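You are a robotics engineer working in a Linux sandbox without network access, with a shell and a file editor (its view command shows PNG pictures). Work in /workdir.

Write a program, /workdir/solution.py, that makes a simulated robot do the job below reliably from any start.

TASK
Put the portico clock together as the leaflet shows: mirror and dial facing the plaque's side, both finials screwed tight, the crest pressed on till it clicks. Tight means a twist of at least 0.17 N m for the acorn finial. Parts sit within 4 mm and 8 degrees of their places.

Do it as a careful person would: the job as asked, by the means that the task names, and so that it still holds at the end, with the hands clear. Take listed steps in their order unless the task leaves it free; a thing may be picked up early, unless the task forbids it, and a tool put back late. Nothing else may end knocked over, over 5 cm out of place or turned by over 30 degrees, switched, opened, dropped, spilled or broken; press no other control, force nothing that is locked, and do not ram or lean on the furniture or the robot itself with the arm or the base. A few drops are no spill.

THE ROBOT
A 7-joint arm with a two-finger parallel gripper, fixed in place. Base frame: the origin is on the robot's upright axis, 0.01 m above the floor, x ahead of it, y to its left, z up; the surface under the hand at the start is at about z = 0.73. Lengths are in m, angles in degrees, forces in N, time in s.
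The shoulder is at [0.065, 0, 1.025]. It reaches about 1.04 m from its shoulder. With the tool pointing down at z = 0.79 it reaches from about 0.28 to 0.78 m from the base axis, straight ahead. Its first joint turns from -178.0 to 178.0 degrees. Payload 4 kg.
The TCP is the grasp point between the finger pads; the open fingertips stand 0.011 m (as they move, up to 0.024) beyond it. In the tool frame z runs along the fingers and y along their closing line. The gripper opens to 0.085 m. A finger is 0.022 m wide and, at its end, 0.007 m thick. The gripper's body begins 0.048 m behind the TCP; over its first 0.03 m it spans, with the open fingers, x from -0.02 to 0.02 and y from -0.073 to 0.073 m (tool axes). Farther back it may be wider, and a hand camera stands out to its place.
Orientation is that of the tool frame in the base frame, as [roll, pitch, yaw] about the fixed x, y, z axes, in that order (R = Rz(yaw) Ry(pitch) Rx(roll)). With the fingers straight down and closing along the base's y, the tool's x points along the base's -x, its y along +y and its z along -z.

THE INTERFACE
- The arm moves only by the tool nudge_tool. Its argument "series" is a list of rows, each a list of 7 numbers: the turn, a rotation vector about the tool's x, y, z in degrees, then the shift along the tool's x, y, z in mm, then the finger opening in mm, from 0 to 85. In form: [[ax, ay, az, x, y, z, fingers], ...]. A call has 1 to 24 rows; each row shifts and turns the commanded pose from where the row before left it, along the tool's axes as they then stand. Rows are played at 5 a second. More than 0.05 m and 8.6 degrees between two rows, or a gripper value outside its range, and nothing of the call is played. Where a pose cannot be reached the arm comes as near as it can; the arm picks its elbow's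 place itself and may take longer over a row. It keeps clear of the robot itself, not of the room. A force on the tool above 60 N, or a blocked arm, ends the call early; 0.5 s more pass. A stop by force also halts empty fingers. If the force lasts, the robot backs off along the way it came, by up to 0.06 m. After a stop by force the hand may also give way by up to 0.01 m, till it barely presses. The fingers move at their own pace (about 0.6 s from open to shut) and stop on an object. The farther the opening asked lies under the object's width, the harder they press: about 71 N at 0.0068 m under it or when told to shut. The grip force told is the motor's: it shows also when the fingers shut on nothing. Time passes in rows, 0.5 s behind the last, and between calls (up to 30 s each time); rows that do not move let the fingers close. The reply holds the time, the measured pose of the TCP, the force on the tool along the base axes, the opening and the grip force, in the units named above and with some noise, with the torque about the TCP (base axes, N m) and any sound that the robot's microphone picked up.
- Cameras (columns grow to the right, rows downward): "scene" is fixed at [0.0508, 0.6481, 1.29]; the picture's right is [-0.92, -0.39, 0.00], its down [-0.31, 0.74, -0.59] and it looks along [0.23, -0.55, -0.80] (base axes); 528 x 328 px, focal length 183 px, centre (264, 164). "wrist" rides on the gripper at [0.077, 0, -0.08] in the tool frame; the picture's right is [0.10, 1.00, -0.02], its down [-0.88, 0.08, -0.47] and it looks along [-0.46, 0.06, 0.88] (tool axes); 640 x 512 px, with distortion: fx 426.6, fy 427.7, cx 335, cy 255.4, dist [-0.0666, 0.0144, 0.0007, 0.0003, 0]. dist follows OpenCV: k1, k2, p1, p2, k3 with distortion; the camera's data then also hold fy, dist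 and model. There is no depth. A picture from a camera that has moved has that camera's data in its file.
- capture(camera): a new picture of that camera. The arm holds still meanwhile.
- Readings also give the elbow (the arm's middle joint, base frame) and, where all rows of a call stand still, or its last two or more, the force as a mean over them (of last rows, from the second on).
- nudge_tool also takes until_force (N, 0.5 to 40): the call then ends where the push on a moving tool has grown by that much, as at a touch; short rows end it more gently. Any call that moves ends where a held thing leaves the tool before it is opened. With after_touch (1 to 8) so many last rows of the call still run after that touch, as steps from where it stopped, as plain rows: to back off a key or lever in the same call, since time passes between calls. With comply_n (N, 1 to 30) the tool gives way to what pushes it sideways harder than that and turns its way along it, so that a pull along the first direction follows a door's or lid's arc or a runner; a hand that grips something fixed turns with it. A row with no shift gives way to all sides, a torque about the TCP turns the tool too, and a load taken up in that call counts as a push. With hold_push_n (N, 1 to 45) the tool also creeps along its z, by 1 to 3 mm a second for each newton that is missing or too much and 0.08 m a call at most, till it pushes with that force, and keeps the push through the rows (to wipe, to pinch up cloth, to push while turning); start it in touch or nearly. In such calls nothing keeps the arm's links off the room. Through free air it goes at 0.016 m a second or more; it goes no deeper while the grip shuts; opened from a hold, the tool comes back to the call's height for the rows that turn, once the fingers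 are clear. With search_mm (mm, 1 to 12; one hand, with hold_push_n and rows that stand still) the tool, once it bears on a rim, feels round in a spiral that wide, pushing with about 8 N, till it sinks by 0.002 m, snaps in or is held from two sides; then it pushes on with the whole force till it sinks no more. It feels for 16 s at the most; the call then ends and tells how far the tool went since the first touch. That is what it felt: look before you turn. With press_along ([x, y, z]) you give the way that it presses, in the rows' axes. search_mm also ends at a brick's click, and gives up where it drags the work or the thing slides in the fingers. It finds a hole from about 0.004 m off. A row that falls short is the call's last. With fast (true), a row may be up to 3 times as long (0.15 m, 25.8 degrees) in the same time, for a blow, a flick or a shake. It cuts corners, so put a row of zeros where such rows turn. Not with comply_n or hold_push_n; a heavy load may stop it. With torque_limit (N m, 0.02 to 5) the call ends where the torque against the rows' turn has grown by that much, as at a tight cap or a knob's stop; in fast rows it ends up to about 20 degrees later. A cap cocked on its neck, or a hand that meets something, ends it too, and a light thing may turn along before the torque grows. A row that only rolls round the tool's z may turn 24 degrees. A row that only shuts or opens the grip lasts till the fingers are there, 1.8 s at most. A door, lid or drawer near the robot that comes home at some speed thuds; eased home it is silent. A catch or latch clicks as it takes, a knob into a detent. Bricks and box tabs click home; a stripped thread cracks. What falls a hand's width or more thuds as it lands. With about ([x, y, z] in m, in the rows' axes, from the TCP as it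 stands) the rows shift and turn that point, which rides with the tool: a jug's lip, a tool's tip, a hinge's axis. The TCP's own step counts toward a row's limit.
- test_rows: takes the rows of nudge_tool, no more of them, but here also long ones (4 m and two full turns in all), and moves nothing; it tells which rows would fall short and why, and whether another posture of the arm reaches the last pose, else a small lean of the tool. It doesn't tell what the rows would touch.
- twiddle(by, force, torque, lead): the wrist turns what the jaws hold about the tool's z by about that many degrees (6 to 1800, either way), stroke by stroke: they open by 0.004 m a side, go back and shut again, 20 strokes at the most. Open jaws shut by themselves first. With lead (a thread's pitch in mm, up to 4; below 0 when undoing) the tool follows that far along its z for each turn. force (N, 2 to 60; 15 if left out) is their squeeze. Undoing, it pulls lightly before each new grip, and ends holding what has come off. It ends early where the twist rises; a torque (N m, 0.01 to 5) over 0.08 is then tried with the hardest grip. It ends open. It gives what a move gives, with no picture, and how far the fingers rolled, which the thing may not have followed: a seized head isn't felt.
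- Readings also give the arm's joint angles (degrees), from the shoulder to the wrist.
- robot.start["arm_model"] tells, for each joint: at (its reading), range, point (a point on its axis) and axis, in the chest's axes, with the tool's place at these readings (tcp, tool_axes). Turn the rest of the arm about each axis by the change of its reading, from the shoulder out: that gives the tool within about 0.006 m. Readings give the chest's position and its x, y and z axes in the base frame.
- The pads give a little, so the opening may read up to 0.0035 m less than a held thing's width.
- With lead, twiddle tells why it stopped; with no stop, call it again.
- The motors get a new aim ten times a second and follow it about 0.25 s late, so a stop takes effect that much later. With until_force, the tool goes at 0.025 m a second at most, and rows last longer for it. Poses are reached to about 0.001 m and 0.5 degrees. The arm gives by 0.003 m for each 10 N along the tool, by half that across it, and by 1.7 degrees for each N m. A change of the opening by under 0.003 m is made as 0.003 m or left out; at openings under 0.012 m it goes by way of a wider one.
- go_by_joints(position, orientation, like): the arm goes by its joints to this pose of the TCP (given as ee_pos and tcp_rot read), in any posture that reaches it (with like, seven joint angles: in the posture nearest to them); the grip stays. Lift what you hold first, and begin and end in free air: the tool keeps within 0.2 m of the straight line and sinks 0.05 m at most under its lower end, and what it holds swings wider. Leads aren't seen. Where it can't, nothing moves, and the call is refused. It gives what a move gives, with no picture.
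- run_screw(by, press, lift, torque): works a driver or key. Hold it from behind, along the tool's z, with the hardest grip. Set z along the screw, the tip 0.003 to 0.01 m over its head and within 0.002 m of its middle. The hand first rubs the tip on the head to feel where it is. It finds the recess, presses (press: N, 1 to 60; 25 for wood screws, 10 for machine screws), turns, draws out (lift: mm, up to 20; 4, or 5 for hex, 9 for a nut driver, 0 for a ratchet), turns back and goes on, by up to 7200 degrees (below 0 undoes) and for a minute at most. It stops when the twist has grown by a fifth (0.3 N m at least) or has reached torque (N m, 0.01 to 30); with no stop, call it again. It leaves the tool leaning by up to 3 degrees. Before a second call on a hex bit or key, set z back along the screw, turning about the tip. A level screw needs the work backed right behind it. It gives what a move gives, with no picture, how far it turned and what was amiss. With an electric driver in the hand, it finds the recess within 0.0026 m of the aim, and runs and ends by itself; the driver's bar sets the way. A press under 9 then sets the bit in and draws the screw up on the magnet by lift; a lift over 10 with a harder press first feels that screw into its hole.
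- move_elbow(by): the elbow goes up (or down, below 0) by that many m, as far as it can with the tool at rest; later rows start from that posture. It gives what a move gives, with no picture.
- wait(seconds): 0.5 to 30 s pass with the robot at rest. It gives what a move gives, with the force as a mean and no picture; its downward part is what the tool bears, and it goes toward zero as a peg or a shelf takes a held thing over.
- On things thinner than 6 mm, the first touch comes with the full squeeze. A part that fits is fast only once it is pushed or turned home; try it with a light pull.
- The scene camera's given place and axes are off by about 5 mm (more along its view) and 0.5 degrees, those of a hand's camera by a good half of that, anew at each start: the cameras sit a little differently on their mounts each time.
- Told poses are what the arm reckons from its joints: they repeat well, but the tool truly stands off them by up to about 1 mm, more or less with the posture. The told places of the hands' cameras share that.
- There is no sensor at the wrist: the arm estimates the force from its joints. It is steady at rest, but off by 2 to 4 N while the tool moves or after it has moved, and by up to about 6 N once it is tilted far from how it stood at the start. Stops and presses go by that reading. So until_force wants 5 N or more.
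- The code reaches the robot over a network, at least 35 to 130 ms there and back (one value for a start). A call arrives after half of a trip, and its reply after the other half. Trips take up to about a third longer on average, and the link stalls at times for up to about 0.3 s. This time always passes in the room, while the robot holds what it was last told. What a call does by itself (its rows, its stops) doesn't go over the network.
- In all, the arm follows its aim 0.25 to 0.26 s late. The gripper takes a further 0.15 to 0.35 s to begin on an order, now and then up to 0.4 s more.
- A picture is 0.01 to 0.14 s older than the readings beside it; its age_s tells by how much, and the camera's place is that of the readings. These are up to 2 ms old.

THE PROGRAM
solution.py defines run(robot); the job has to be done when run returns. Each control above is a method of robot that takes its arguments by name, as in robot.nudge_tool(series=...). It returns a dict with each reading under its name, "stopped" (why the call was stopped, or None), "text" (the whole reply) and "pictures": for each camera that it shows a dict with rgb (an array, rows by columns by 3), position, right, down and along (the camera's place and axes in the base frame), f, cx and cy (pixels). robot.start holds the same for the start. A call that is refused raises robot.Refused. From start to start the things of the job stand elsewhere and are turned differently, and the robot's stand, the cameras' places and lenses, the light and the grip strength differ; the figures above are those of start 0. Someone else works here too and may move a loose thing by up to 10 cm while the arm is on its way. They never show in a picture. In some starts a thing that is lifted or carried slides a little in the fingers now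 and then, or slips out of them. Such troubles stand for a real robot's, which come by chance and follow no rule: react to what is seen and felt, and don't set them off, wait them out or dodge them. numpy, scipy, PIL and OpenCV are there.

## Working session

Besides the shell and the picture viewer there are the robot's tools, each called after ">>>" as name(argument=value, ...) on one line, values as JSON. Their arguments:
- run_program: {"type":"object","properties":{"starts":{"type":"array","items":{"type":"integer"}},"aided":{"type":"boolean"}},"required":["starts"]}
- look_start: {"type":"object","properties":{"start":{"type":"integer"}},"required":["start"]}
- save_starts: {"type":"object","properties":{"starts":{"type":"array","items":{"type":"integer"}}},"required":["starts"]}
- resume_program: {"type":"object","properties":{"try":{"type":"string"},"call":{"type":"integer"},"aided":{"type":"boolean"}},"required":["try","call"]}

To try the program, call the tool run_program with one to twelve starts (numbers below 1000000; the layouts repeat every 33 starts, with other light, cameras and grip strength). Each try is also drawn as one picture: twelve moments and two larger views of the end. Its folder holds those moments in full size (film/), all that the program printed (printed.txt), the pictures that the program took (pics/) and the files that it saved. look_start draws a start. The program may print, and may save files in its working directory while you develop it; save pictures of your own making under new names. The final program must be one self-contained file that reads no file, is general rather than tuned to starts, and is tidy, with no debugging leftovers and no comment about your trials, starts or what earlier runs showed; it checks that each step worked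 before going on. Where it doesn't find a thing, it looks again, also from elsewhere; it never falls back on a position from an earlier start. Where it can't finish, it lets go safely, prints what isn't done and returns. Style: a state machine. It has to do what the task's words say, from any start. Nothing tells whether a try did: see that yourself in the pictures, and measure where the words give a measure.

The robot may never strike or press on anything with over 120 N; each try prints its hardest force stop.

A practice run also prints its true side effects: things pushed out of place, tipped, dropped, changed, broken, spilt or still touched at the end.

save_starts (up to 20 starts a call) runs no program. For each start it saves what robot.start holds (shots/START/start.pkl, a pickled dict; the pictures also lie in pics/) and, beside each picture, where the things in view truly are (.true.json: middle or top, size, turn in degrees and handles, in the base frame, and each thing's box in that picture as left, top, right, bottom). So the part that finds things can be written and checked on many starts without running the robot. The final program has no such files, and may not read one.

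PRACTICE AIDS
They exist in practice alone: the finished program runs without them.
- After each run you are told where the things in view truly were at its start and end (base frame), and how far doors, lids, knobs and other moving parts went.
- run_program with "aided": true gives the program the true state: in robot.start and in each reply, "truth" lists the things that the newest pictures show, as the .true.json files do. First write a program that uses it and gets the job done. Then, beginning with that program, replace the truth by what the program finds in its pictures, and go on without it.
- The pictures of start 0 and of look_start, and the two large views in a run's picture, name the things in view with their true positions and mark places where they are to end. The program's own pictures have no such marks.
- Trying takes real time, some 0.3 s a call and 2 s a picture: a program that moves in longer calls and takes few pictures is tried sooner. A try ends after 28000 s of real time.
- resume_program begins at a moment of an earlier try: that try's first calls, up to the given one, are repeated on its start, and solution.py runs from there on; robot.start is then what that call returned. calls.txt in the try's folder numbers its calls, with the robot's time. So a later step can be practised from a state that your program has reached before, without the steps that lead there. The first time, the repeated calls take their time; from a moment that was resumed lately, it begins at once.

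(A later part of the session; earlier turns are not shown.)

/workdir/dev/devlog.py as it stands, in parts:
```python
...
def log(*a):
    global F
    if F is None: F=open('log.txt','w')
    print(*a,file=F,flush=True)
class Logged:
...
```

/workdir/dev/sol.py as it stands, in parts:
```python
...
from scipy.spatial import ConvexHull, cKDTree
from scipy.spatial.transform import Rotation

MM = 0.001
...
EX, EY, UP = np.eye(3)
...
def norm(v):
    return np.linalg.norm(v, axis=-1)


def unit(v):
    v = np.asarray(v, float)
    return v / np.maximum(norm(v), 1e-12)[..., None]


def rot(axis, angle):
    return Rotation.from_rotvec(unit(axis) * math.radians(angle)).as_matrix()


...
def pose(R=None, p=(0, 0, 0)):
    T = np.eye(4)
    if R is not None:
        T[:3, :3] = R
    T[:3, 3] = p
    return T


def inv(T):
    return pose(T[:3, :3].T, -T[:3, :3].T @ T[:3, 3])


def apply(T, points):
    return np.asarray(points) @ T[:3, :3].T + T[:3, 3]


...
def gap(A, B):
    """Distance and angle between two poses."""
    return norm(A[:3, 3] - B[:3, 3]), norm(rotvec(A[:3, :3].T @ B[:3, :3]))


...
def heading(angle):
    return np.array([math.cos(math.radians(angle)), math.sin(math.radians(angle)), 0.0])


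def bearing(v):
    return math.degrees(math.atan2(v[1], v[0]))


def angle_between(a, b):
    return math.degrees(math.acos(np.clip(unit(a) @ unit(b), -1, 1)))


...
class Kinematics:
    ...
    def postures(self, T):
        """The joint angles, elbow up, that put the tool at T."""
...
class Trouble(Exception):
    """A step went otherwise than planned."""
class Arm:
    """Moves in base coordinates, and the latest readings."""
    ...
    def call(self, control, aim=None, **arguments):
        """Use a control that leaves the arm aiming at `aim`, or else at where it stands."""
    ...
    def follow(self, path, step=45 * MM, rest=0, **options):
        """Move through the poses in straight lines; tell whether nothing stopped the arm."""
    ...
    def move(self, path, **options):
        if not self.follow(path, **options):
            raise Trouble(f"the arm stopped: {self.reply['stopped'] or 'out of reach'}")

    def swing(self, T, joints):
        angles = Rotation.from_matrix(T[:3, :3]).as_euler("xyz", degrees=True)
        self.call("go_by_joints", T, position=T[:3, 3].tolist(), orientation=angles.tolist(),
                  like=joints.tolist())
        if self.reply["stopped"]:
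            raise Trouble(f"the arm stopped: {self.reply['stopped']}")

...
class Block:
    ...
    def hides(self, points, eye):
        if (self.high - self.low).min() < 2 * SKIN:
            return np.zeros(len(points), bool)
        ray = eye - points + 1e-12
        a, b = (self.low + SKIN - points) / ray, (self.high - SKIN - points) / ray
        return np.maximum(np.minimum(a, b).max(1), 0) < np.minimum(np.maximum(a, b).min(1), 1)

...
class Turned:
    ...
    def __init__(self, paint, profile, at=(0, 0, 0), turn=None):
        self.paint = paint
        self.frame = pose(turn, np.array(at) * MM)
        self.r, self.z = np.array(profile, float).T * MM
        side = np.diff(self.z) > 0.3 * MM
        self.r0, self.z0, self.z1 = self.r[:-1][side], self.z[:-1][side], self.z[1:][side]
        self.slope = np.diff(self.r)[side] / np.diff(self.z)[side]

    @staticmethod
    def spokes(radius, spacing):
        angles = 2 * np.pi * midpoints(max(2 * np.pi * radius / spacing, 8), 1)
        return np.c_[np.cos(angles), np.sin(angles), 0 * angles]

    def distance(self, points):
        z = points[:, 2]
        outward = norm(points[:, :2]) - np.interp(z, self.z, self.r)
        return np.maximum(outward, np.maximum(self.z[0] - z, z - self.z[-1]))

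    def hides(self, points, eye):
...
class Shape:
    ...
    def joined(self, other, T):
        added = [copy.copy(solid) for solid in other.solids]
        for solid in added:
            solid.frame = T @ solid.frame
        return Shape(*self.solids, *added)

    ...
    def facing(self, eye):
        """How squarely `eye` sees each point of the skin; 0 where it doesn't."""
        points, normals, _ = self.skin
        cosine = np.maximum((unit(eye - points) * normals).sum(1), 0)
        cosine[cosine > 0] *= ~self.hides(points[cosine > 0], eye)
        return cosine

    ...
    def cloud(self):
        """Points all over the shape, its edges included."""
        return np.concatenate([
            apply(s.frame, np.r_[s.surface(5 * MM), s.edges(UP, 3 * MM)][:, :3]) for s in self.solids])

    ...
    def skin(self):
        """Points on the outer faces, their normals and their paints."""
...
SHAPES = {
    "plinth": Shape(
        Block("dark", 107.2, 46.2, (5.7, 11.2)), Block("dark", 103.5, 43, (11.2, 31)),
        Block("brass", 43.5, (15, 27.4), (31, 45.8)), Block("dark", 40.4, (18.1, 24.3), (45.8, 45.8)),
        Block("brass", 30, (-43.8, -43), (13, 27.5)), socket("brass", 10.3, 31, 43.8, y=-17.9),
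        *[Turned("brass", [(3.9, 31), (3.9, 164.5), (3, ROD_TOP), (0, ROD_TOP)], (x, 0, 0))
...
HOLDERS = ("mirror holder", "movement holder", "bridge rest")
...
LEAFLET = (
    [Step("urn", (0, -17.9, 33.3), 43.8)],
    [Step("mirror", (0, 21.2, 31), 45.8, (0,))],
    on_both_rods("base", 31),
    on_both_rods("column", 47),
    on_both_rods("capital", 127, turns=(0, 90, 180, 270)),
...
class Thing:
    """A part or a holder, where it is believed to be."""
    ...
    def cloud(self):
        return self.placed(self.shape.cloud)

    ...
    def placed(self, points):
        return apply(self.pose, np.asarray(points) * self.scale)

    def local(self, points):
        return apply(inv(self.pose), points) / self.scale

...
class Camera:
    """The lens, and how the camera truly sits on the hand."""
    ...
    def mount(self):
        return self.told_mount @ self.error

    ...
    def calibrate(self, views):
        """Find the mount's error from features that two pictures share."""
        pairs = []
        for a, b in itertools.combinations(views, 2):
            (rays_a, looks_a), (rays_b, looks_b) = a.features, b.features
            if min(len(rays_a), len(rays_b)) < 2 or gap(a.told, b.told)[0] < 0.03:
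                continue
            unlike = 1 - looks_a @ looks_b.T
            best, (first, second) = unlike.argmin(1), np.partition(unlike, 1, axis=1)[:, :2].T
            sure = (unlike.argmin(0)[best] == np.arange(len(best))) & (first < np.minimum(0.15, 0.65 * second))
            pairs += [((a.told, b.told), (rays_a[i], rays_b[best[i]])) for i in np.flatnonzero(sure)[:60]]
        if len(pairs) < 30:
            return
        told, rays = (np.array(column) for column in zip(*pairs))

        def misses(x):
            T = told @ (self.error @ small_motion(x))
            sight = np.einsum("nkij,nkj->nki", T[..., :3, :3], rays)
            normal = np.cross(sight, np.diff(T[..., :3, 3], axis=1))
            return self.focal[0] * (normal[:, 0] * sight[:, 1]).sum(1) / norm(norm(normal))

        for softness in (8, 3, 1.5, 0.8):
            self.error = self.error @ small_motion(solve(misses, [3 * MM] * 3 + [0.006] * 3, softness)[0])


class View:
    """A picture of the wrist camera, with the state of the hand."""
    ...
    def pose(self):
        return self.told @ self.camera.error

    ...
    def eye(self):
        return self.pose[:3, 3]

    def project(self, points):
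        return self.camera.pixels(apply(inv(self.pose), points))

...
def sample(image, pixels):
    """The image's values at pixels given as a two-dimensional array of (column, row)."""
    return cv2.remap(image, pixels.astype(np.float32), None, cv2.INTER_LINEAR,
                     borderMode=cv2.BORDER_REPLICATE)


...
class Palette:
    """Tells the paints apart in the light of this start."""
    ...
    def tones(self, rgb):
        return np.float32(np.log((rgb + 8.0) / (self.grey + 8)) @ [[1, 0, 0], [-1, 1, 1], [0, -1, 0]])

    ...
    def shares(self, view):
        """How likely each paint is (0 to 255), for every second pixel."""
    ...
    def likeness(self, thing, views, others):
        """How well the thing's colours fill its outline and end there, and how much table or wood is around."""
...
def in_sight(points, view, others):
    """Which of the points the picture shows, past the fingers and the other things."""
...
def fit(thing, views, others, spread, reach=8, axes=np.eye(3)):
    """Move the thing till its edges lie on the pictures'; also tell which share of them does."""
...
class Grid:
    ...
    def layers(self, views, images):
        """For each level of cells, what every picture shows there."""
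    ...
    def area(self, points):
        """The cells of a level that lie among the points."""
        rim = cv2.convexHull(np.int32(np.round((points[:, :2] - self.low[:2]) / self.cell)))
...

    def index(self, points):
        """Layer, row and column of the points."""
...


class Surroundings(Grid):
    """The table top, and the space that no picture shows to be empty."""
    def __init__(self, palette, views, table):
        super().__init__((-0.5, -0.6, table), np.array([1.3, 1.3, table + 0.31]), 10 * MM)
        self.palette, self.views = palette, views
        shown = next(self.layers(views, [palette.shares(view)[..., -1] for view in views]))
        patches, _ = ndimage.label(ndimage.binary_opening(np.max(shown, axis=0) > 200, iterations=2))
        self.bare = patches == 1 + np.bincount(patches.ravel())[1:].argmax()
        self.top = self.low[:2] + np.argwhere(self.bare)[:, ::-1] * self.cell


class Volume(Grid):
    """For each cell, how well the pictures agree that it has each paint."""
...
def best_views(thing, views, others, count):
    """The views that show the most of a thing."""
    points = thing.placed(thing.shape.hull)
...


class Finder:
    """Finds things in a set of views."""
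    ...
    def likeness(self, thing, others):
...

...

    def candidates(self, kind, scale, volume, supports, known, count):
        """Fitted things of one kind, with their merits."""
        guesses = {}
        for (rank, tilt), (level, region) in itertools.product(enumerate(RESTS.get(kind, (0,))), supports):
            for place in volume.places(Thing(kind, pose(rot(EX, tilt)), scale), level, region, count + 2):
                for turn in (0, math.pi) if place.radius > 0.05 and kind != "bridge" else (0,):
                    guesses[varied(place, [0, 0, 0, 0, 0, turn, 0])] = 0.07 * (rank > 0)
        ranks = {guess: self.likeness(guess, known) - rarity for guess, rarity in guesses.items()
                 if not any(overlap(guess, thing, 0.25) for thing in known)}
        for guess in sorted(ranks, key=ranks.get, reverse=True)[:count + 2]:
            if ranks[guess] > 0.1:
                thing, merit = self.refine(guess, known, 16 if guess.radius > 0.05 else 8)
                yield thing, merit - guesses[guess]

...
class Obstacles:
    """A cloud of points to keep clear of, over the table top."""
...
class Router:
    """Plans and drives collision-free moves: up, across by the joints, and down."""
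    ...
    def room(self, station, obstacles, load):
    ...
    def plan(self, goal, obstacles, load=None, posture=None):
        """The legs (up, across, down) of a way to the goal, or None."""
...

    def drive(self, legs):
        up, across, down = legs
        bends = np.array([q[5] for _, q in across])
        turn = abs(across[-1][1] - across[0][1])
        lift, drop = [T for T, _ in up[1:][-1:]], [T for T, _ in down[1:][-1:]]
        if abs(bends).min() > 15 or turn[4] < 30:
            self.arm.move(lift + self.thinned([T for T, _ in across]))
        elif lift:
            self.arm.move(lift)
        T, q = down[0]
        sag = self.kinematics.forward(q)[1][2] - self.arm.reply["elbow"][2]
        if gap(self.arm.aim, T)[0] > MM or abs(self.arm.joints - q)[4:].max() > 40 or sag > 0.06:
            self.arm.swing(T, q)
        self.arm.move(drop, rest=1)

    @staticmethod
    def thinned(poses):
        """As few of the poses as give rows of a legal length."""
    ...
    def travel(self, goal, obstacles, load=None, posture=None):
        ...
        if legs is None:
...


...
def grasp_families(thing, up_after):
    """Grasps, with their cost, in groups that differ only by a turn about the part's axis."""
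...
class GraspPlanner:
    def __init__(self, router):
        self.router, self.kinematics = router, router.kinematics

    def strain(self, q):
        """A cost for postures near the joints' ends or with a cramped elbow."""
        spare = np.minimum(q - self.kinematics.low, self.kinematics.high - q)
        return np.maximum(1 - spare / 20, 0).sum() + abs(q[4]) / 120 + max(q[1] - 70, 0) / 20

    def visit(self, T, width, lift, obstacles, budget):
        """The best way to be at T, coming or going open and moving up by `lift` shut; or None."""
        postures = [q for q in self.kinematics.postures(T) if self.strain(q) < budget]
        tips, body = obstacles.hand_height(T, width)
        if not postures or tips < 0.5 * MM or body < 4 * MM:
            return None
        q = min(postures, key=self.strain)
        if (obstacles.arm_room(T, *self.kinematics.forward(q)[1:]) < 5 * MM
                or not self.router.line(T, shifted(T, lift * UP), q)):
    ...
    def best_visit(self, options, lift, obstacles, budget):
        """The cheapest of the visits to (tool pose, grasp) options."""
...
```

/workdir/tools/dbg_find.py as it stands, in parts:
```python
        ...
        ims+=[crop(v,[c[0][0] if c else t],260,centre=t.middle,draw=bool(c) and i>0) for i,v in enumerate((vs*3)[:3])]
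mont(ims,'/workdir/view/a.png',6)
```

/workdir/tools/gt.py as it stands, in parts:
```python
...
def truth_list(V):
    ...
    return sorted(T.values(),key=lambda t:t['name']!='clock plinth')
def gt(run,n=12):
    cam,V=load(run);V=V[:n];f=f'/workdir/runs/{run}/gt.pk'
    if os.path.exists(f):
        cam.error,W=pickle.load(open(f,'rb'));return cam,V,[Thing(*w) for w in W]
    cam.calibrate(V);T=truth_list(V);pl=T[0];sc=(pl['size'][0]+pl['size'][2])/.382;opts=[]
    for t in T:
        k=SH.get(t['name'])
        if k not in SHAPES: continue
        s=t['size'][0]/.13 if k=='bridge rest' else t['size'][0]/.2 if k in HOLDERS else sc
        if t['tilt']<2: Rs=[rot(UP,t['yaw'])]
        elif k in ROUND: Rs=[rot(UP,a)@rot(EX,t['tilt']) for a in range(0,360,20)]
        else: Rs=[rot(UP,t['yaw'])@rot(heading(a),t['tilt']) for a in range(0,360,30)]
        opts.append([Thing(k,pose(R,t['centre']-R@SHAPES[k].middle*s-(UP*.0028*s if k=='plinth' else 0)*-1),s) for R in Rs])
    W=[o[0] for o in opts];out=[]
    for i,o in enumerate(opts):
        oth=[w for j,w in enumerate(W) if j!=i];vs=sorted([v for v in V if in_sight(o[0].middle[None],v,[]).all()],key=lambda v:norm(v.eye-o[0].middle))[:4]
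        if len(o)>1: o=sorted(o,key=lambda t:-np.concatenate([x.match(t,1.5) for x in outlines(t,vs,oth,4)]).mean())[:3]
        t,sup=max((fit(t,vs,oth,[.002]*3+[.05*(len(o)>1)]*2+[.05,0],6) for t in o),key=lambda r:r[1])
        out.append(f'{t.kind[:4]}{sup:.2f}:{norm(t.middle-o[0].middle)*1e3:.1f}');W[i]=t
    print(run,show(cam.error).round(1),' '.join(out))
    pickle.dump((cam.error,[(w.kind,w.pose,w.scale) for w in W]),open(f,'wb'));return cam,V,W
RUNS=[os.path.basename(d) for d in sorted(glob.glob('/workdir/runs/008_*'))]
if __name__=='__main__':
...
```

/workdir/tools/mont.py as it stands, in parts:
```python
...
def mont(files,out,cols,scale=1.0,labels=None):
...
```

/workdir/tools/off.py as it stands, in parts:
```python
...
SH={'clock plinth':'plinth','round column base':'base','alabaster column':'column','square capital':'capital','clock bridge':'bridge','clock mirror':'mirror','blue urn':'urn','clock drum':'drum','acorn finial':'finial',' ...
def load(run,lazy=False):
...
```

```bash
cd /workdir
cd tools && cat > feas.py <<'E'
from off import *
class R: start=pickle.load(open(f'/workdir/shots/0/start.pkl','rb'))
arm=Arm(R);gp=GraspPlanner(Router(arm));z0=.745;sc=1.0
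fam={k:grasp_families(Thing(k,np.eye(4),sc),UP) for k in('base','finial','drum','mirror')}
for r in [float(a) for a in sys.argv[1:]]:
  line=f'{r}: '
  for yaw in (0,15,30,45,60,90,-90,-60,-45,-30,-15):
    clock=Thing('plinth',pose(rot(UP,yaw),(r+.06,0,z0)),sc);o=[]
    for step in sum(LEAFLET,[]):
        if step.kind in fam and step.seat[0]>=0:
            ob=Obstacles(clock.cloud,z0);tg=[clock.pose@pose(rot(UP,a),np.array(step.seat)*MM*sc) for a in step.turns];res='--'
            for c,gs in fam[step.kind]:
                g=gs[0];tilt=angle_between(g.pose[:3,2],-UP)
                if step.kind=='finial' and tilt>1: continue
                v,_=gp.best_visit([(T@g.pose,g) for T in tg],(step.mouth-step.seat[2]+12)*MM,ob,8)
                if v: res='%.0f'%tilt;break
            o.append(res)
        clock.shape=clock.shape.joined(SHAPES[step.kind],pose(None,np.array(step.seat)*MM))
    line+=f"{yaw}[{norm((clock.placed([.076,0,0])-arm.kinematics.shoulder)[:2]):.2f}]"+'/'.join(o)+' '
  print(line,flush=True)
E
export OMP_NUM_THREADS=1; time (echo .52 .55 .58 .61 .64 .67 | xargs -n1 -P2 python3 feas.py)
```

```text
0.52: 0[0.60]0/30/0/0 15[0.59]0/30/0/0 30[0.59]0/30/0/0 45[0.58]0/30/0/0 60[0.56]0/30/0/0 90[0.53]0/30/0/0 -90[0.53]0/30/0/0 -60[0.56]0/30/0/0 -45[0.58]0/30/0/0 -30[0.59]0/30/0/0 -15[0.59]0/30/0/0 
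0.55: 0[0.63]0/30/0/0 15[0.62]0/30/0/0 30[0.62]0/30/0/0 45[0.61]0/30/0/0 60[0.59]0/30/0/0 90[0.56]0/30/0/0 -90[0.56]0/30/0/0 -60[0.59]0/30/0/0 -45[0.61]0/30/0/0 -30[0.62]0/30/0/0 -15[0.62]0/30/0/0 
0.61: 0[0.69]0/30/--/0 15[0.68]0/30/--/0 30[0.68]0/--/--/0 45[0.67]0/30/0/0 60[0.65]0/30/0/0 90[0.61]0/30/0/0 -90[0.61]0/30/0/0 -60[0.65]0/30/0/0 -45[0.67]0/30/0/0 -30[0.68]0/30/--/0 -15[0.68]0/30/--/0 
0.58: 0[0.66]0/30/0/0 15[0.65]0/30/0/0 30[0.65]0/30/0/0 45[0.64]0/30/0/0 60[0.62]0/30/0/0 90[0.58]0/30/0/0 -90[0.58]0/30/0/0 -60[0.62]0/30/0/0 -45[0.64]0/30/0/0 -30[0.65]0/30/0/0 -15[0.65]0/30/0/0 
0.67: 0[0.75]0/--/--/5 15[0.74]0/--/--/5 30[0.74]0/--/--/5 45[0.73]0/--/--/5 60[0.71]0/45/--/10 90[0.67]0/30/0/10 -90[0.67]--/30/0/10 -60[0.71]0/30/--/10 -45[0.73]0/30/--/5 -30[0.74]0/30/--/5 -15[0.74]0/30/--/5 
0.64: 0[0.72]0/30/--/0 15[0.71]0/--/--/0 30[0.71]0/--/--/0 45[0.70]0/45/--/0 60[0.68]0/30/--/0 90[0.64]0/30/0/0 -90[0.64]0/30/0/0 -60[0.68]0/30/--/0 -45[0.70]0/30/--/0 -30[0.71]0/30/--/0 -15[0.71]0/30/--/0 
real	0m44.296s
user	1m21.580s
sys	0m0.618s
```

```bash
cd /workdir && python3 - <<'E'
p='dev/m36_find.py';s=open(p).read()
s=s.replace('''        self.top = self.low[:2] + np.argwhere(self.bare)[:, ::-1] * self.cell
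''','''        self.top = self.centres(self.bare[None])

    def centres(self, cells):
        return self.low + np.argwhere(cells)[:, ::-1] * self.cell

    def clutter(self, things):
        """Points on whatever else stands about: no picture shows table or ground through it."""
        images = []
        for view in self.views:
            clear = self.palette.shares(view)[..., -2:].max(-1)
            for thing in things:
                if apply(inv(view.pose), thing.middle)[2] > thing.radius:
                    rim = cv2.convexHull(np.int32(view.project(thing.placed(thing.shape.hull)) / 2))
                    cv2.polylines(cv2.fillConvexPoly(clear, rim, 255), [rim], True, 255, 5)
            images.append(ndimage.grey_opening(clear, 3))
        solid = np.array([np.max(laid, axis=0) < 150 for laid in self.layers(self.views, images)])
        near_robot = norm(self.centres(solid[:1] | True)[:, :2]).reshape(self.bare.shape) < 0.55
        solid[0] = ndimage.binary_opening(solid[0] & (self.area(self.top) | ~near_robot), np.ones((2, 2)))
        solid = np.logical_and.accumulate(solid)
        return self.centres(solid & ~ndimage.binary_erosion(solid, border_value=1)) + self.cell / 2 * UP

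    def floor(self, things):
        """For each cell, how far the table top reaches around it, bare or under things that can move."""
        floor = self.bare.copy()
        for thing in things:
            if thing.kind not in HOLDERS and thing.cloud[:, 2].min() < self.low[2] + 8 * MM:
                floor |= ndimage.binary_dilation(self.area(thing.cloud), iterations=2)
        return ndimage.distance_transform_edt(ndimage.binary_closing(floor)) * self.cell
''')
a=s.index('    def candidates(')
s=s[:a]+s[a:].replace("def candidates(self, kind, scale, volume, supports, known, count):","def candidates(self, kind, scale, volume, supports, known, count):")
open(p,'w').write(s)

p='dev/m50_route.py';s=open(p).read()
a=s.index('    def drive(');b=s.index('    @staticmethod\n    def thinned')
s=s[:a]+'''    def drive(self, legs):
        arm, (up, across, down) = self.arm, legs
        (top, posture), goal = down[0], down[-1][0]
        flips = min(abs(q[5]) for _, q in across) < 15 and abs(posture - across[0][1])[4] > 30
        arm.follow([up[-1][0]] + ([] if flips else self.thinned([T for T, _ in across])))
        if arm.reply["stopped"]:
            raise Trouble(f"the arm stopped: {arm.reply['stopped']}")
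        if abs(arm.joints[2]) > 25:
            arm.call("move_elbow", arm.aim, by=0.3)
        if gap(arm.aim, top)[0] > MM or abs(arm.joints - posture)[4:].max() > 40:
            arm.swing(top, posture)
        if len(down) > 1:
            arm.move([goal])

'''+s[b:]
open(p,'w').write(s)

p='dev/m10_kin.py';s=open(p).read()
s=s.rstrip()+'''

    def strain(self, q):
        """A cost for postures near the joints' ends, with a wrung wrist or a low elbow."""
        spare = np.minimum(q - self.low, self.high - q)
        return np.maximum(1 - spare / 20, 0).sum() + abs(q[4]) / 120 + max(q[1] - 70, 0) / 20

    def outreach(self, points):
        return norm((points - self.shoulder)[..., :2])


'''
open(p,'w').write(s)
p='dev/m52_grasp.py';s=open(p).read()
a=s.index('    def strain(');b=s.index('    def visit(')
s=(s[:a]+s[b:]).replace("self.router, self.kinematics = router, router.kinematics","self.router, self.kinematics, self.strain = router, router.kinematics, router.kinematics.strain")
open(p,'w').write(s)
E
cat > dev/m60_scene.py <<'E'
# ------------------------------------------------------------------------------------------------
# What the robot believes to be on the table
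# ------------------------------------------------------------------------------------------------
TABLE_ABOUT = 0.74
SURVEY_HEIGHT = 0.35
# Arcs about the shoulder: radius, first and last bearing, and the tool's outward lean and roll.
SURVEY_ARCS = ((0.46, 80, -8, 0, -90), (0.58, 8, 100, 5, 90), (0.76, 95, 0, 32, 150))


def hand_axes(direction, lean, roll, toward=0):
    """The tool pointing down, leaned `toward` degrees aside of the outward direction, and rolled."""
    return rot(heading(direction + toward - 90), lean) @ rot(UP, direction) @ rot(EY, 180) @ rot(UP, roll)


class Scene:
    def __init__(self, arm):
        self.arm, self.kinematics, self.router = arm, arm.kinematics, Router(arm)
        self.camera = Camera(arm.robot.start["pictures"]["wrist"], arm.pose)
        self.table = TABLE_ABOUT
        self.palette = self.surroundings = self.floor = self.clutter = self.clock = None
        self.things = []

    @property
    def everything(self):
        return [self.clock] + self.things

    def others(self, *left_out):
        return [thing for thing in self.everything if thing not in left_out]

    def obstacles(self, *left_out):
        if self.clutter is None:
            return Obstacles(9 * UP[None], self.table + 0.2)
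        return Obstacles(np.concatenate([self.clutter] + [thing.cloud for thing in self.others(*left_out)]), self.table)

    def snap(self):
        return View(self.arm.robot.capture(camera="wrist")["pictures"]["wrist"], self.camera, self.arm.width)

    def look(self, thing, count, distance):
        """Take pictures of a thing from different sides."""
        obstacles, views = self.obstacles(), []
        spot = apply(self.camera.mount, distance * unit([0, -0.17, 1]))
        direction = bearing(thing.middle - self.kinematics.shoulder)
        options = []
        for (lean, toward), roll in itertools.product(
                [(0, 0), *itertools.product((20, 40), (0, 50, -50, 100, -100)), (60, 0)], range(-150, 151, 30)):
            R = hand_axes(direction, lean, roll, toward)
            T = pose(R, thing.middle - R @ spot)
            eye, corners = apply(T, self.camera.mount[:3, 3]), thing.placed(thing.shape.hull)
            for q in [q for q in self.kinematics.postures(T) if abs(q[4]) < 80 and q[5] > 15]:
                hidden = np.mean(np.any([np.zeros(len(corners), bool)] + [
                    other.hides(corners, eye) for other in self.others(thing)], axis=0))
                face_on = abs(unit(eye - thing.middle) @ thing.pose[:3, 1]) * (thing.kind in ("mirror", "drum"))
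                options.append((self.kinematics.strain(q) + 4 * hidden - 4 * face_on, T, q, eye))

        def cost(option):
            base, _, q, eye = option
            repeats = sum(max(0, 55 - angle_between(eye - thing.middle, view.eye - thing.middle)) for view in views)
            return base + repeats / 12 + abs(q - self.arm.joints).max() / 120

        while len(views) < count and options:
            options.sort(key=cost)
            _, T, q, _ = options.pop(0)
            legs = self.router.room((T, q), obstacles, None) > 25 * MM and self.router.plan(T, obstacles, posture=q)
            if legs:
                self.router.drive(legs)
                views.append(self.snap())
        return views

    def find(self, kinds, views, known, region):
        low, high = region.min(0) - 0.05, region.max(0) + 0.05
        volume = Volume(self.palette, views, (*low[:2], self.table - 0.025), np.r_[high[:2], self.table + 0.2])
        scale = self.clock.scale if self.clock else 1.0
        return Finder(self.palette, views).find(kinds, scale, volume, self.table, region, known)

    def overview(self, shift):
        """Pictures of the whole table; `shift` (0 to 1) moves the standpoints."""
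        views, obstacles = [], self.obstacles()
        for radius, first, last, lean, roll in SURVEY_ARCS:
            for direction in np.linspace(first, last, 6) + 18 * (shift - round(shift)):
                place = self.kinematics.shoulder * [1, 1, 0] + (radius - 0.04 * shift) * heading(direction)
                self.router.travel(pose(hand_axes(direction, lean, roll), place + (TABLE_ABOUT + SURVEY_HEIGHT) * UP), obstacles)
                views.append(self.snap())
        return views

    def measure_plinth(self, views):
        """Find the plinth; close views of it settle the camera's mount, the table's height and the scale."""
        self.camera.calibrate(views)
        self.palette = Palette(views)
        surroundings = Surroundings(self.palette, views, self.table)
        found = self.find(["plinth"], views, [], surroundings.top)
        if not found:
            raise Trouble("the plinth isn't to be seen")
        self.clock, self.clutter = found[0], surroundings.clutter(found)
        close = self.look(self.clock, 5, 0.3)
        self.camera.calibrate(views + close)
        self.clock, _ = fit(self.clock, close + best_views(self.clock, views, [], 4), [],
                            [5 * MM] * 3 + [0, 0, 0.05, 0.02])
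        self.table = self.clock.pose[2, 3]
        return close

    def survey(self, kinds, shift):
        """Look over the whole table for the loose parts of these kinds, and map what is in the way."""
        views = self.overview(shift)
        if self.clock is None:
            views += self.measure_plinth(views)
        else:
            self.track_clock(views)
        self.surroundings = Surroundings(self.palette, views, self.table)
        self.things = self.find([*kinds, *HOLDERS], views, [self.clock], self.surroundings.top)
        self.clutter = self.surroundings.clutter(self.everything)
        self.floor = self.surroundings.floor(self.everything)

    def track_clock(self, views, hiding=()):
        """Follow the clock's small shifts on the table; tell whether the pictures bear it out."""
        others = [*self.things, *hiding]
        clock, support = fit(self.clock, best_views(self.clock, views, others, 5) or views, others,
                             [2 * MM, 2 * MM, 0, 0, 0, 0.03, 0], 12)
        log("clock", np.round(support, 2), show(inv(self.clock.pose) @ clock.pose))  #DEV
        if support > 0.3:
            self.clock = clock
        return support > 0.3

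    def renew(self, thing, views):
        """Find a thing afresh near its old place; None if it isn't there."""
        region = thing.middle + 0.15 * np.array([heading(angle) for angle in range(0, 360, 30)])
        return next(iter(self.find([thing.kind], views, self.others(thing), region)), None)

    def moved(self, views):
        """The loose parts that the pictures don't show where they were."""
        return [thing for thing in self.things if thing.kind not in HOLDERS and any(
            in_sight(thing.placed(thing.shape.hull), view, self.others(thing)).mean() > 0.8
            and self.palette.likeness(thing, [view], self.others(thing))[0] < 0.15 for view in views[-1:])]

    def locate(self, thing):
        """Look closely at a loose part and its neighbours; return it as it now lies, or None."""
        views = self.look(thing, 2, 0.19 + thing.radius)
        wanted = None
        for old in [thing] + [other for other in self.moved(views) if other is not thing]:
            new = self.renew(old, views) or self.renew(old, self.look(old, 2, 0.4))
            self.things = [other for other in self.things if other is not old] + [new] * bool(new)
            wanted = new if old is thing else wanted
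        return wanted


E
cat >> dev/devlog.py <<'E'
def show(E):
    from scipy.spatial.transform import Rotation
    return str(np.r_[E[:3,3]*1e3,Rotation.from_matrix(E[:3,:3]).as_rotvec(degrees=True)].round(1).tolist()).replace(' ','')
E
sed -i 's/^from scipy.spatial.transform import Rotation$/&\nfrom devlog import log, show  #DEV/' dev/m00_head.py
./build.sh; cat > solution.py <<'E'
import sys,os;os.environ['OMP_NUM_THREADS']=os.environ['OPENBLAS_NUM_THREADS']='1';sys.path.insert(0,'/workdir/dev');sys.path.insert(0,'/workdir/tools')
from sol import *
from devlog import *
import pickle
def run(robot):
    cv2.setNumThreads(1)
    robot=Logged(robot); arm=Arm(robot); sc=Scene(arm)
    sc.survey([s.kind for g in LEAFLET for s in g],0)
    pickle.dump((sc.camera.error,[(t.kind,t.pose,t.scale) for t in sc.everything],sc.clutter,sc.floor),open('scene.pk','wb'))
    log([t.kind for t in sc.things])
    for k in ('mirror','finial','drum','crest'):
        for t in [t for t in sc.things if t.kind==k][:1]:
            log('LOOK',k,0);n=sc.locate(t);log('located',k,n and show(inv(t.pose)@n.pose))
E
```

```text
(no output)
```

>>> run_program(starts=[100,103,131], aided=true)

```text
start 100: the program ran to its end; ended at 170 s after 77 calls; force stops 0; side effects: none; picture: runs/009_start100/film.png
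truly, at the start (base frame, m): clock plinth middle [0.56, 0.252, 0.812], turned -29.0 degrees; round column base middle [0.684, 0.009, 0.742], turned -5.0 degrees; alabaster column middle [0.377, 0.343, 0.772], turned -57.0 degrees; square capital middle [0.814, 0.168, 0.742], turned 63.0 degrees; round column base middle [0.323, 0.326, 0.742], turned 94.0 degrees; alabaster column middle [0.656, -0.093, 0.772], turned -78.0 degrees; square capital middle [0.326, 0.497, 0.742], turned -131.0 degrees; clock bridge middle [0.435, 0.188, 0.761], turned -64.0 degrees; clock mirror middle [0.472, 0.575, 0.8], turned 129.0 degrees; blue urn middle [0.675, 0.324, 0.761], turned 18.0 degrees; clock drum middle [0.872, 0.033, 0.785], turned 101.0 degrees; acorn finial middle [0.281, 0.454, 0.745], turned -2.0 degrees; acorn finial middle [0.626, -0.009, 0.745], turned -124.0 degrees; pine cone crest middle [0.636, 0.389, 0.745], turned 147.0 degrees; bridge rest middle [0.417, 0.217, 0.742], turned -50.0 degrees; mirror holder middle [0.496, 0.546, 0.752], turned -51.0 degrees
truly, at the end (base frame, m): clock plinth middle [0.56, 0.252, 0.812], turned -29.0 degrees; round column base middle [0.684, 0.009, 0.742], turned -5.0 degrees; alabaster column middle [0.377, 0.343, 0.772], turned -57.0 degrees; square capital middle [0.814, 0.168, 0.742], turned 63.0 degrees; round column base middle [0.323, 0.326, 0.742], turned 94.0 degrees; alabaster column middle [0.656, -0.093, 0.772], turned -78.0 degrees; square capital middle [0.326, 0.497, 0.742], turned -131.0 degrees; clock bridge middle [0.435, 0.188, 0.761], turned -64.0 degrees; clock mirror middle [0.472, 0.575, 0.8], turned 129.0 degrees; blue urn middle [0.675, 0.324, 0.761], turned 18.0 degrees; clock drum middle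 [0.872, 0.033, 0.785], turned 101.0 degrees; acorn finial middle [0.281, 0.454, 0.745], turned -2.0 degrees; acorn finial middle [0.626, -0.009, 0.745], turned -124.0 degrees; pine cone crest middle [0.636, 0.389, 0.745], turned 147.0 degrees; mirror holder middle [0.496, 0.546, 0.752], turned -51.0 degrees; bridge rest middle [0.417, 0.217, 0.742], turned -50.0 degrees

start 103: the program ran to its end; ended at 181 s after 76 calls; force stops 0; side effects: none; picture: runs/009_start103/film.png
truly, at the start (base frame, m): clock plinth middle [0.613, 0.271, 0.824], turned -59.0 degrees; round column base middle [0.355, 0.481, 0.745], turned 75.0 degrees; alabaster column middle [0.264, 0.581, 0.779], turned 73.0 degrees; square capital middle [0.573, -0.054, 0.745], turned 37.0 degrees; round column base middle [0.346, 0.401, 0.745], turned -159.0 degrees; alabaster column middle [0.761, 0.061, 0.779], turned -24.0 degrees; square capital middle [0.616, -0.136, 0.745], turned -178.0 degrees; clock bridge middle [0.434, 0.272, 0.759], turned 119.0 degrees; clock mirror middle [0.433, 0.529, 0.81], turned -43.0 degrees; blue urn middle [0.386, 0.442, 0.749], turned 157.0 degrees; clock drum middle [0.716, -0.098, 0.809], turned -149.0 degrees; acorn finial middle [0.574, 0.504, 0.748], turned 166.0 degrees; acorn finial middle [0.344, 0.261, 0.748], turned 70.0 degrees; pine cone crest middle [0.632, -0.068, 0.748], turned 161.0 degrees; movement holder middle [0.701, -0.011, 0.753], turned -60.0 degrees; bridge rest middle [0.435, 0.175, 0.744], turned -62.0 degrees
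truly, at the end (base frame, m): clock plinth middle [0.613, 0.271, 0.824], turned -59.0 degrees; round column base middle [0.355, 0.481, 0.745], turned 75.0 degrees; alabaster column middle [0.264, 0.581, 0.779], turned 73.0 degrees; square capital middle [0.573, -0.054, 0.745], turned 37.0 degrees; round column base middle [0.346, 0.401, 0.745], turned -159.0 degrees; alabaster column middle [0.761, 0.061, 0.779], turned -24.0 degrees; square capital middle [0.616, -0.136, 0.745], turned -178.0 degrees; clock bridge middle [0.434, 0.272, 0.759], turned 119.0 degrees; clock mirror middle [0.433, 0.529, 0.81], turned -43.0 degrees; blue urn middle [0.386, 0.442, 0.749], turned 157.0 degrees; clock drum middle [0.716, -0.098, 0.809], turned -149.0 degrees; acorn finial middle [0.574, 0.504, 0.748], turned 166.0 degrees; acorn finial middle [0.344, 0.261, 0.748], turned 70.0 degrees; pine cone crest middle [0.632, -0.068, 0.748], turned 161.0 degrees; movement holder middle [0.701, -0.011, 0.753], turned -60.0 degrees; bridge rest middle [0.435, 0.175, 0.744], turned -62.0 degrees

start 131: the program ran to its end; ended at 206 s after 84 calls; force stops 0; side effects: none; picture: runs/009_start131/film.png
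truly, at the start (base frame, m): clock plinth middle [0.529, 0.489, 0.815], turned -41.0 degrees; round column base middle [0.313, 0.434, 0.742], turned -143.0 degrees; alabaster column middle [0.515, 0.703, 0.773], turned -160.0 degrees; square capital middle [0.239, 0.584, 0.742], turned 37.0 degrees; round column base middle [0.771, 0.23, 0.742], turned -15.0 degrees; alabaster column middle [0.648, 0.182, 0.773], turned 49.0 degrees; square capital middle [0.676, 0.237, 0.742], turned -36.0 degrees; clock bridge middle [0.509, 0.374, 0.747], turned 139.0 degrees; clock mirror middle [0.316, 0.727, 0.802], turned 142.0 degrees; blue urn middle [0.227, 0.637, 0.762], turned -59.0 degrees; clock drum middle [0.757, 0.45, 0.786], turned 31.0 degrees; acorn finial middle [0.168, 0.7, 0.745], turned -28.0 degrees; acorn finial middle [0.608, 0.136, 0.745], turned 68.0 degrees; pine cone crest middle [0.638, 0.259, 0.744], turned 16.0 degrees; bridge rest middle [0.442, 0.321, 0.741], turned -65.0 degrees
truly, at the end (base frame, m): clock plinth middle [0.529, 0.489, 0.815], turned -41.0 degrees; round column base middle [0.313, 0.434, 0.742], turned -143.0 degrees; alabaster column middle [0.515, 0.703, 0.773], turned -160.0 degrees; square capital middle [0.239, 0.584, 0.742], turned 37.0 degrees; round column base middle [0.771, 0.23, 0.742], turned -15.0 degrees; alabaster column middle [0.648, 0.182, 0.773], turned 49.0 degrees; square capital middle [0.676, 0.237, 0.742], turned -36.0 degrees; clock bridge middle [0.509, 0.374, 0.747], turned 139.0 degrees; clock mirror middle [0.316, 0.727, 0.802], turned 142.0 degrees; blue urn middle [0.227, 0.637, 0.762], turned -59.0 degrees; clock drum middle [0.757, 0.45, 0.786], turned 31.0 degrees; acorn finial middle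 [0.168, 0.7, 0.745], turned -28.0 degrees; acorn finial middle [0.608, 0.136, 0.745], turned 68.0 degrees; pine cone crest middle [0.638, 0.259, 0.744], turned 16.0 degrees; bridge rest middle [0.442, 0.321, 0.741], turned -65.0 degrees; movement holder middle [0.826, 0.383, 0.749], turned 11.0 degrees
```

```bash
cd /workdir && for s in 100 103 131; do grep -v '^  #' runs/009_start$s/log.txt | grep -v LOOK; done; grep -E 'move_|go_by|REFUS' runs/009_start*/log.txt | cut -c15-230 | head -8
cat > tools/scene_view.py <<'E'
from gt import *
from find_test import err
ims=[]
for r in sys.argv[1:]:
    cam,V=load(r);cam.error,W,cl,floor=pickle.load(open(f'/workdir/runs/{r}/scene.pk','rb'));W=[Thing(*w) for w in W]
    o=[]
    for t in truth_list(V[:23]):
        k=SH.get(t['name']);c=[w for w in W if w.kind==k]
        if c:
            d=min([(w.middle-t['centre'])*1e3 for w in c],key=norm);o.append(k[:4]+str(d.round().astype(int).tolist()).replace(' ',''))
        elif k in SHAPES: o.append('MISSING '+k)
    print(r,*o)
    im=cv2.resize(np.uint8(np.dstack([(floor>0)*90]*3)),None,fx=4,fy=4,interpolation=0);P=lambda p:np.int32((p[...,:2]-[-.505,-.605])*400)
    for p in cl[np.argsort(cl[:,2])]: cv2.circle(im,P(p),2,(0,int((p[2]-W[0].pose[2,3])*800),255),-1)
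    for w in W: cv2.polylines(im,[cv2.convexHull(P(w.cloud))],True,(255,255,0))
    ims.append(im[60:,60:][::-1])
mont(ims,'/workdir/view/a.png',3,.75)
E
cd tools; python3 scene_view.py 009_start100 009_start103 009_start131
```

```text
['bridge', 'drum', 'mirror', 'movement holder', 'mirror holder', 'column', 'column', 'crest', 'urn', 'capital', 'capital', 'base', 'finial', 'finial', 'base']
located mirror [1.6,0.9,0.0,0.0,0.0,0.3]
located finial [-1.4,-0.2,-1.1,0.0,-0.2,0.0]
located drum [1.1,-0.8,0.0,0.0,0.0,-0.8]
located crest [-0.4,-0.1,0.9,0.0,0.8,0.1]
['bridge', 'drum', 'mirror', 'movement holder', 'bridge rest', 'mirror holder', 'column', 'column', 'crest', 'urn', 'finial', 'base', 'base', 'finial', 'capital', 'capital']
located mirror None
located finial [-0.2,-0.1,-0.3,-0.0,0.1,-0.0]
located drum [0.1,0.8,0.6,0.0,0.0,-0.2]
located crest [1.5,0.1,-0.6,0.0,-3.3,-0.4]
['bridge', 'drum', 'mirror', 'movement holder', 'bridge rest', 'mirror holder', 'column', 'column', 'crest', 'urn', 'capital', 'capital', 'finial', 'finial']
located mirror [0.2,-0.1,0.0,0.0,0.0,-0.1]
located finial [0.7,-0.0,-0.0,0.0,-1.1,0.2]
located drum [-0.0,0.5,0.0,0.0,0.0,0.6]
located crest [-11.2,-5.9,48.0,0.0,152.6,18.7]
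100/log.txt:  #7 move_ {'by': 0.3} t11.7/9 p[0.3864,0.3245,1.0892] F[-0.1,0.6,0.9] w85.1/0 q[63,21,28,74,-10,87,-81] out of reach,approached as far as the arm can: row 1
100/log.txt:  #10 move_ {'by': 0.3} t15.2/13 p[0.4693,0.2111,1.0899] F[1.2,0.7,-0.1] w85.1/0 q[39,20,18,74,-6,87,-84] out of reach,approached as far as the arm can: row 1
100/log.txt:  #15 move_ {'by': 0.3} t19.9/17 p[0.5155,-0.064,1.0891] F[0.9,0.8,1.0] w85.1/0 q[12,21,31,74,-11,87,-80] out of reach,approached as far as the arm can: row 1
100/log.txt:  #25 move_ {'by': 0.3} t38.0/29 p[0.3216,0.5174,1.0898] F[-0.7,-0.4,0.1] w85.1/0 q[57,36,-14,50,8,90,86] out of reach,approached as far as the arm can: row 1
100/log.txt:  #57 move_ {'by': 0.3} t129.1/127 p[0.5245,0.4721,0.9222] F[-0.2,-1.8,1.4] w85.1/0 q[22,48,-13,71,-36,56,134] out of reach,approached as far as the arm can: row 1
100/log.txt:  #65 move_ {'by': 0.3} t147.7/141 p[0.8088,-0.0203,0.9974] F[-0.5,-1.9,-0.2] w85.1/0 q[-10,54,19,44,-55,76,-88] out of reach,approached as far as the arm can: row 1
100/log.txt:  #69 move_ {'by': 0.3} t154.0/145 p[0.7954,0.1266,0.885] F[3.0,0.4,0.4] w85.1/0 q[33,61,23,51,20,58,-120] out of reach,approached as far as the arm can: row 1
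103/log.txt:  #20 move_ {'by': 0.3} t32.6/24 p[0.4724,0.407,1.0902] F[0.9,-1.2,0.2] w85.1/0 q[37,36,-18,50,11,91,84] out of reach,approached as far as the arm can: row 1
009_start100 plin[1,0,3] base[1,-1,1] colu[2,0,1] capi[0,0,1] base[1,-1,1] colu[0,-1,1] capi[2,0,1] brid[2,0,3] mirr[1,0,1] urn[1,0,1] drum[0,0,1] fini[0,1,1] fini[1,0,1] cres[0,-1,1] MISSING bridge rest mirr[0,0,0] move[1,-1,0]
009_start103 plin[0,-1,1] base[0,0,-1] colu[0,-1,-2] capi[0,0,-1] base[0,0,-1] colu[1,0,-2] capi[-1,0,-1] brid[0,0,-2] mirr[0,0,-3] urn[0,0,-1] drum[0,-1,-3] fini[1,-1,-1] fini[0,-1,-1] cres[0,0,-1] mirr[1,-1,-2] brid[0,-1,-2] move[0,-1,-2]
009_start131 plin[1,0,1] MISSING base colu[1,0,-1] capi[0,0,-2] MISSING base colu[0,-1,-1] capi[0,0,-2] brid[0,0,-1] mirr[0,1,-2] urn[0,0,-2] drum[1,0,-1] fini[-1,1,-2] fini[0,-2,-2] cres[4,-9,-1] brid[0,0,-2] move[1,-1,-2] mirr[0,0,-2]
```

View /workdir/view/a.png

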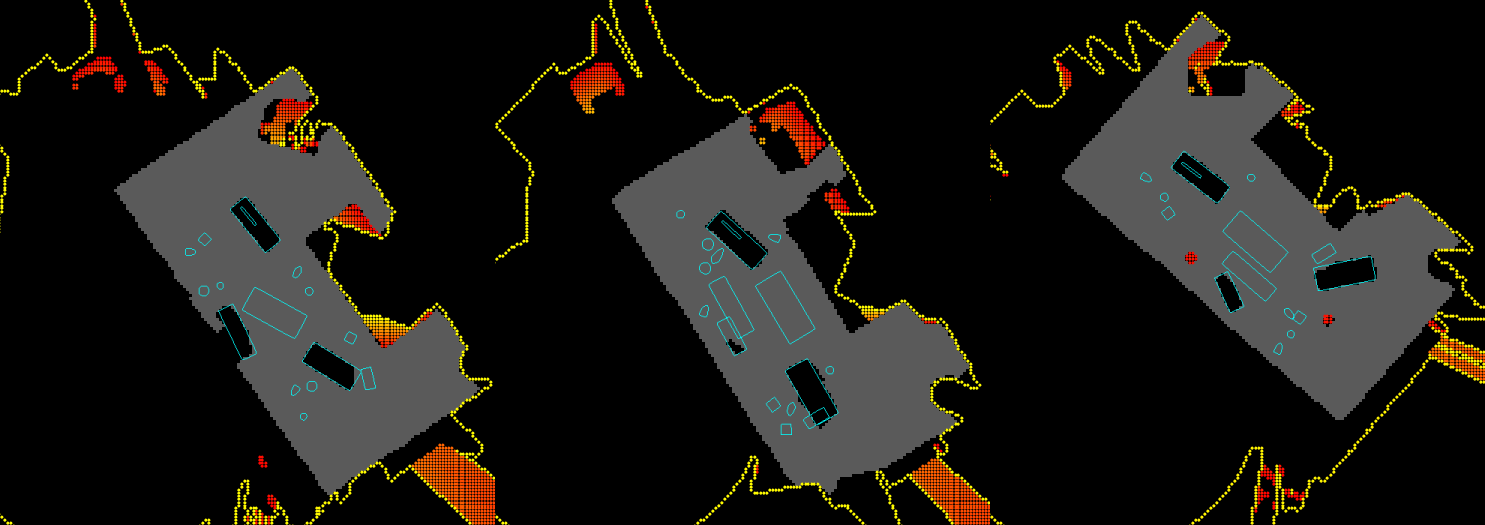

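```bash
cd /workdir/tools && sed -i "s/def gt(run,n=12):/def gt(run):\n    n=12 if run<'009' else 23/; s#runs/008_\*#runs/00[89]_*#" gt.py && export OMP_NUM_THREADS=1 && python3 dbg_find.py 131:base 131:crest 103:mirror && cat > /tmp/a.py <<'E'
import sys;sys.path.insert(0,'/workdir/tools')
from gt import *
for r in RUNS:
    cam,V,W=gt(r);P=Palette(V);o=[]
    for k in ('base','capital','finial','drum','mirror holder','movement holder'):
        t=[t for t in W if t.kind==k][0];X=[]
        for v in best_views(t,V,[],4):
            p=t.placed(t.shape.skin[0][(t.shape.facing(t.local(v.eye))>.6)&np.isin(t.shape.skin[2],('brass','wood'))]);p=p[in_sight(p,v,[w for w in W if w is not t])]
            X.append(P.tones(sample(v.rgb,v.project(p)[None])[0]))
        o.append(k[:4]+str(np.median(np.concatenate(X),0)[:2]))
    print(r[-3:],*o)
E
python3 /tmp/a.py | grep -v plin0
```

```text
009_start131 [ 0.2 -1.6 -6.2  0.2  0.2  0.1] plin0.74:1.8 base0.59:1.5 colu0.80:2.4 capi0.78:1.9 base0.60:1.6 colu0.89:2.2 capi0.84:2.2 brid0.75:1.3 mirr0.75:2.6 urn0.81:1.6 drum0.69:2.1 fini0.66:3.2 fini0.70:3.1 cres0.65:1.7 brid0.65:1.5 move0.80:2.5 mirr0.80:2.2Traceback (most recent call last):
  File "/workdir/tools/dbg_find.py", line 8, in <module>
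    f.find([k]*len(T),W[0].scale,vol,z0,top,O)
    ~~~~~~^^^^^^^^^^^^^^^^^^^^^^^^^^^^^^^^^^^^
  File "/workdir/dev/sol.py", line 1038, in find
    volume.claim(thing)
    ~~~~~~~~~~~~^^^^^^^
  File "/workdir/dev/sol.py", line 938, in claim
    self.vacant[self.index(thing.cloud + offset - self.cell * UP)] = False
                ~~~~~~~~~~^^^^^^^^^^^^^^^^^^^^^^^^^^^^^^^^^^^^^^^
  File "/workdir/dev/sol.py", line 881, in index
    return tuple(np.clip(np.round((points - self.low) / self.cell), 0, self.size - 1).astype(int).T[::-1])
                                   ~~~~~~~^~~~~~~~~~
ValueError: operands could not be broadcast together with shapes (5523,3) (4,) 
Traceback (most recent call last):
  File "/tmp/a.py", line 10, in <module>
    pl=vol.places(Thing(k,pose(rot(EX,tilt)),T[0].scale),(z0,z0+BOARD),[0] if k in ROUND and tilt==0 else range(0,360,6 if T[0].radius>.05 else 15),6)
  File "/workdir/dev/sol.py", line 961, in places
    layer = self.index(height * UP)[0]
                       ~~~~~~~^~~~
ValueError: operands could not be broadcast together with shapes (2,) (3,) 
```

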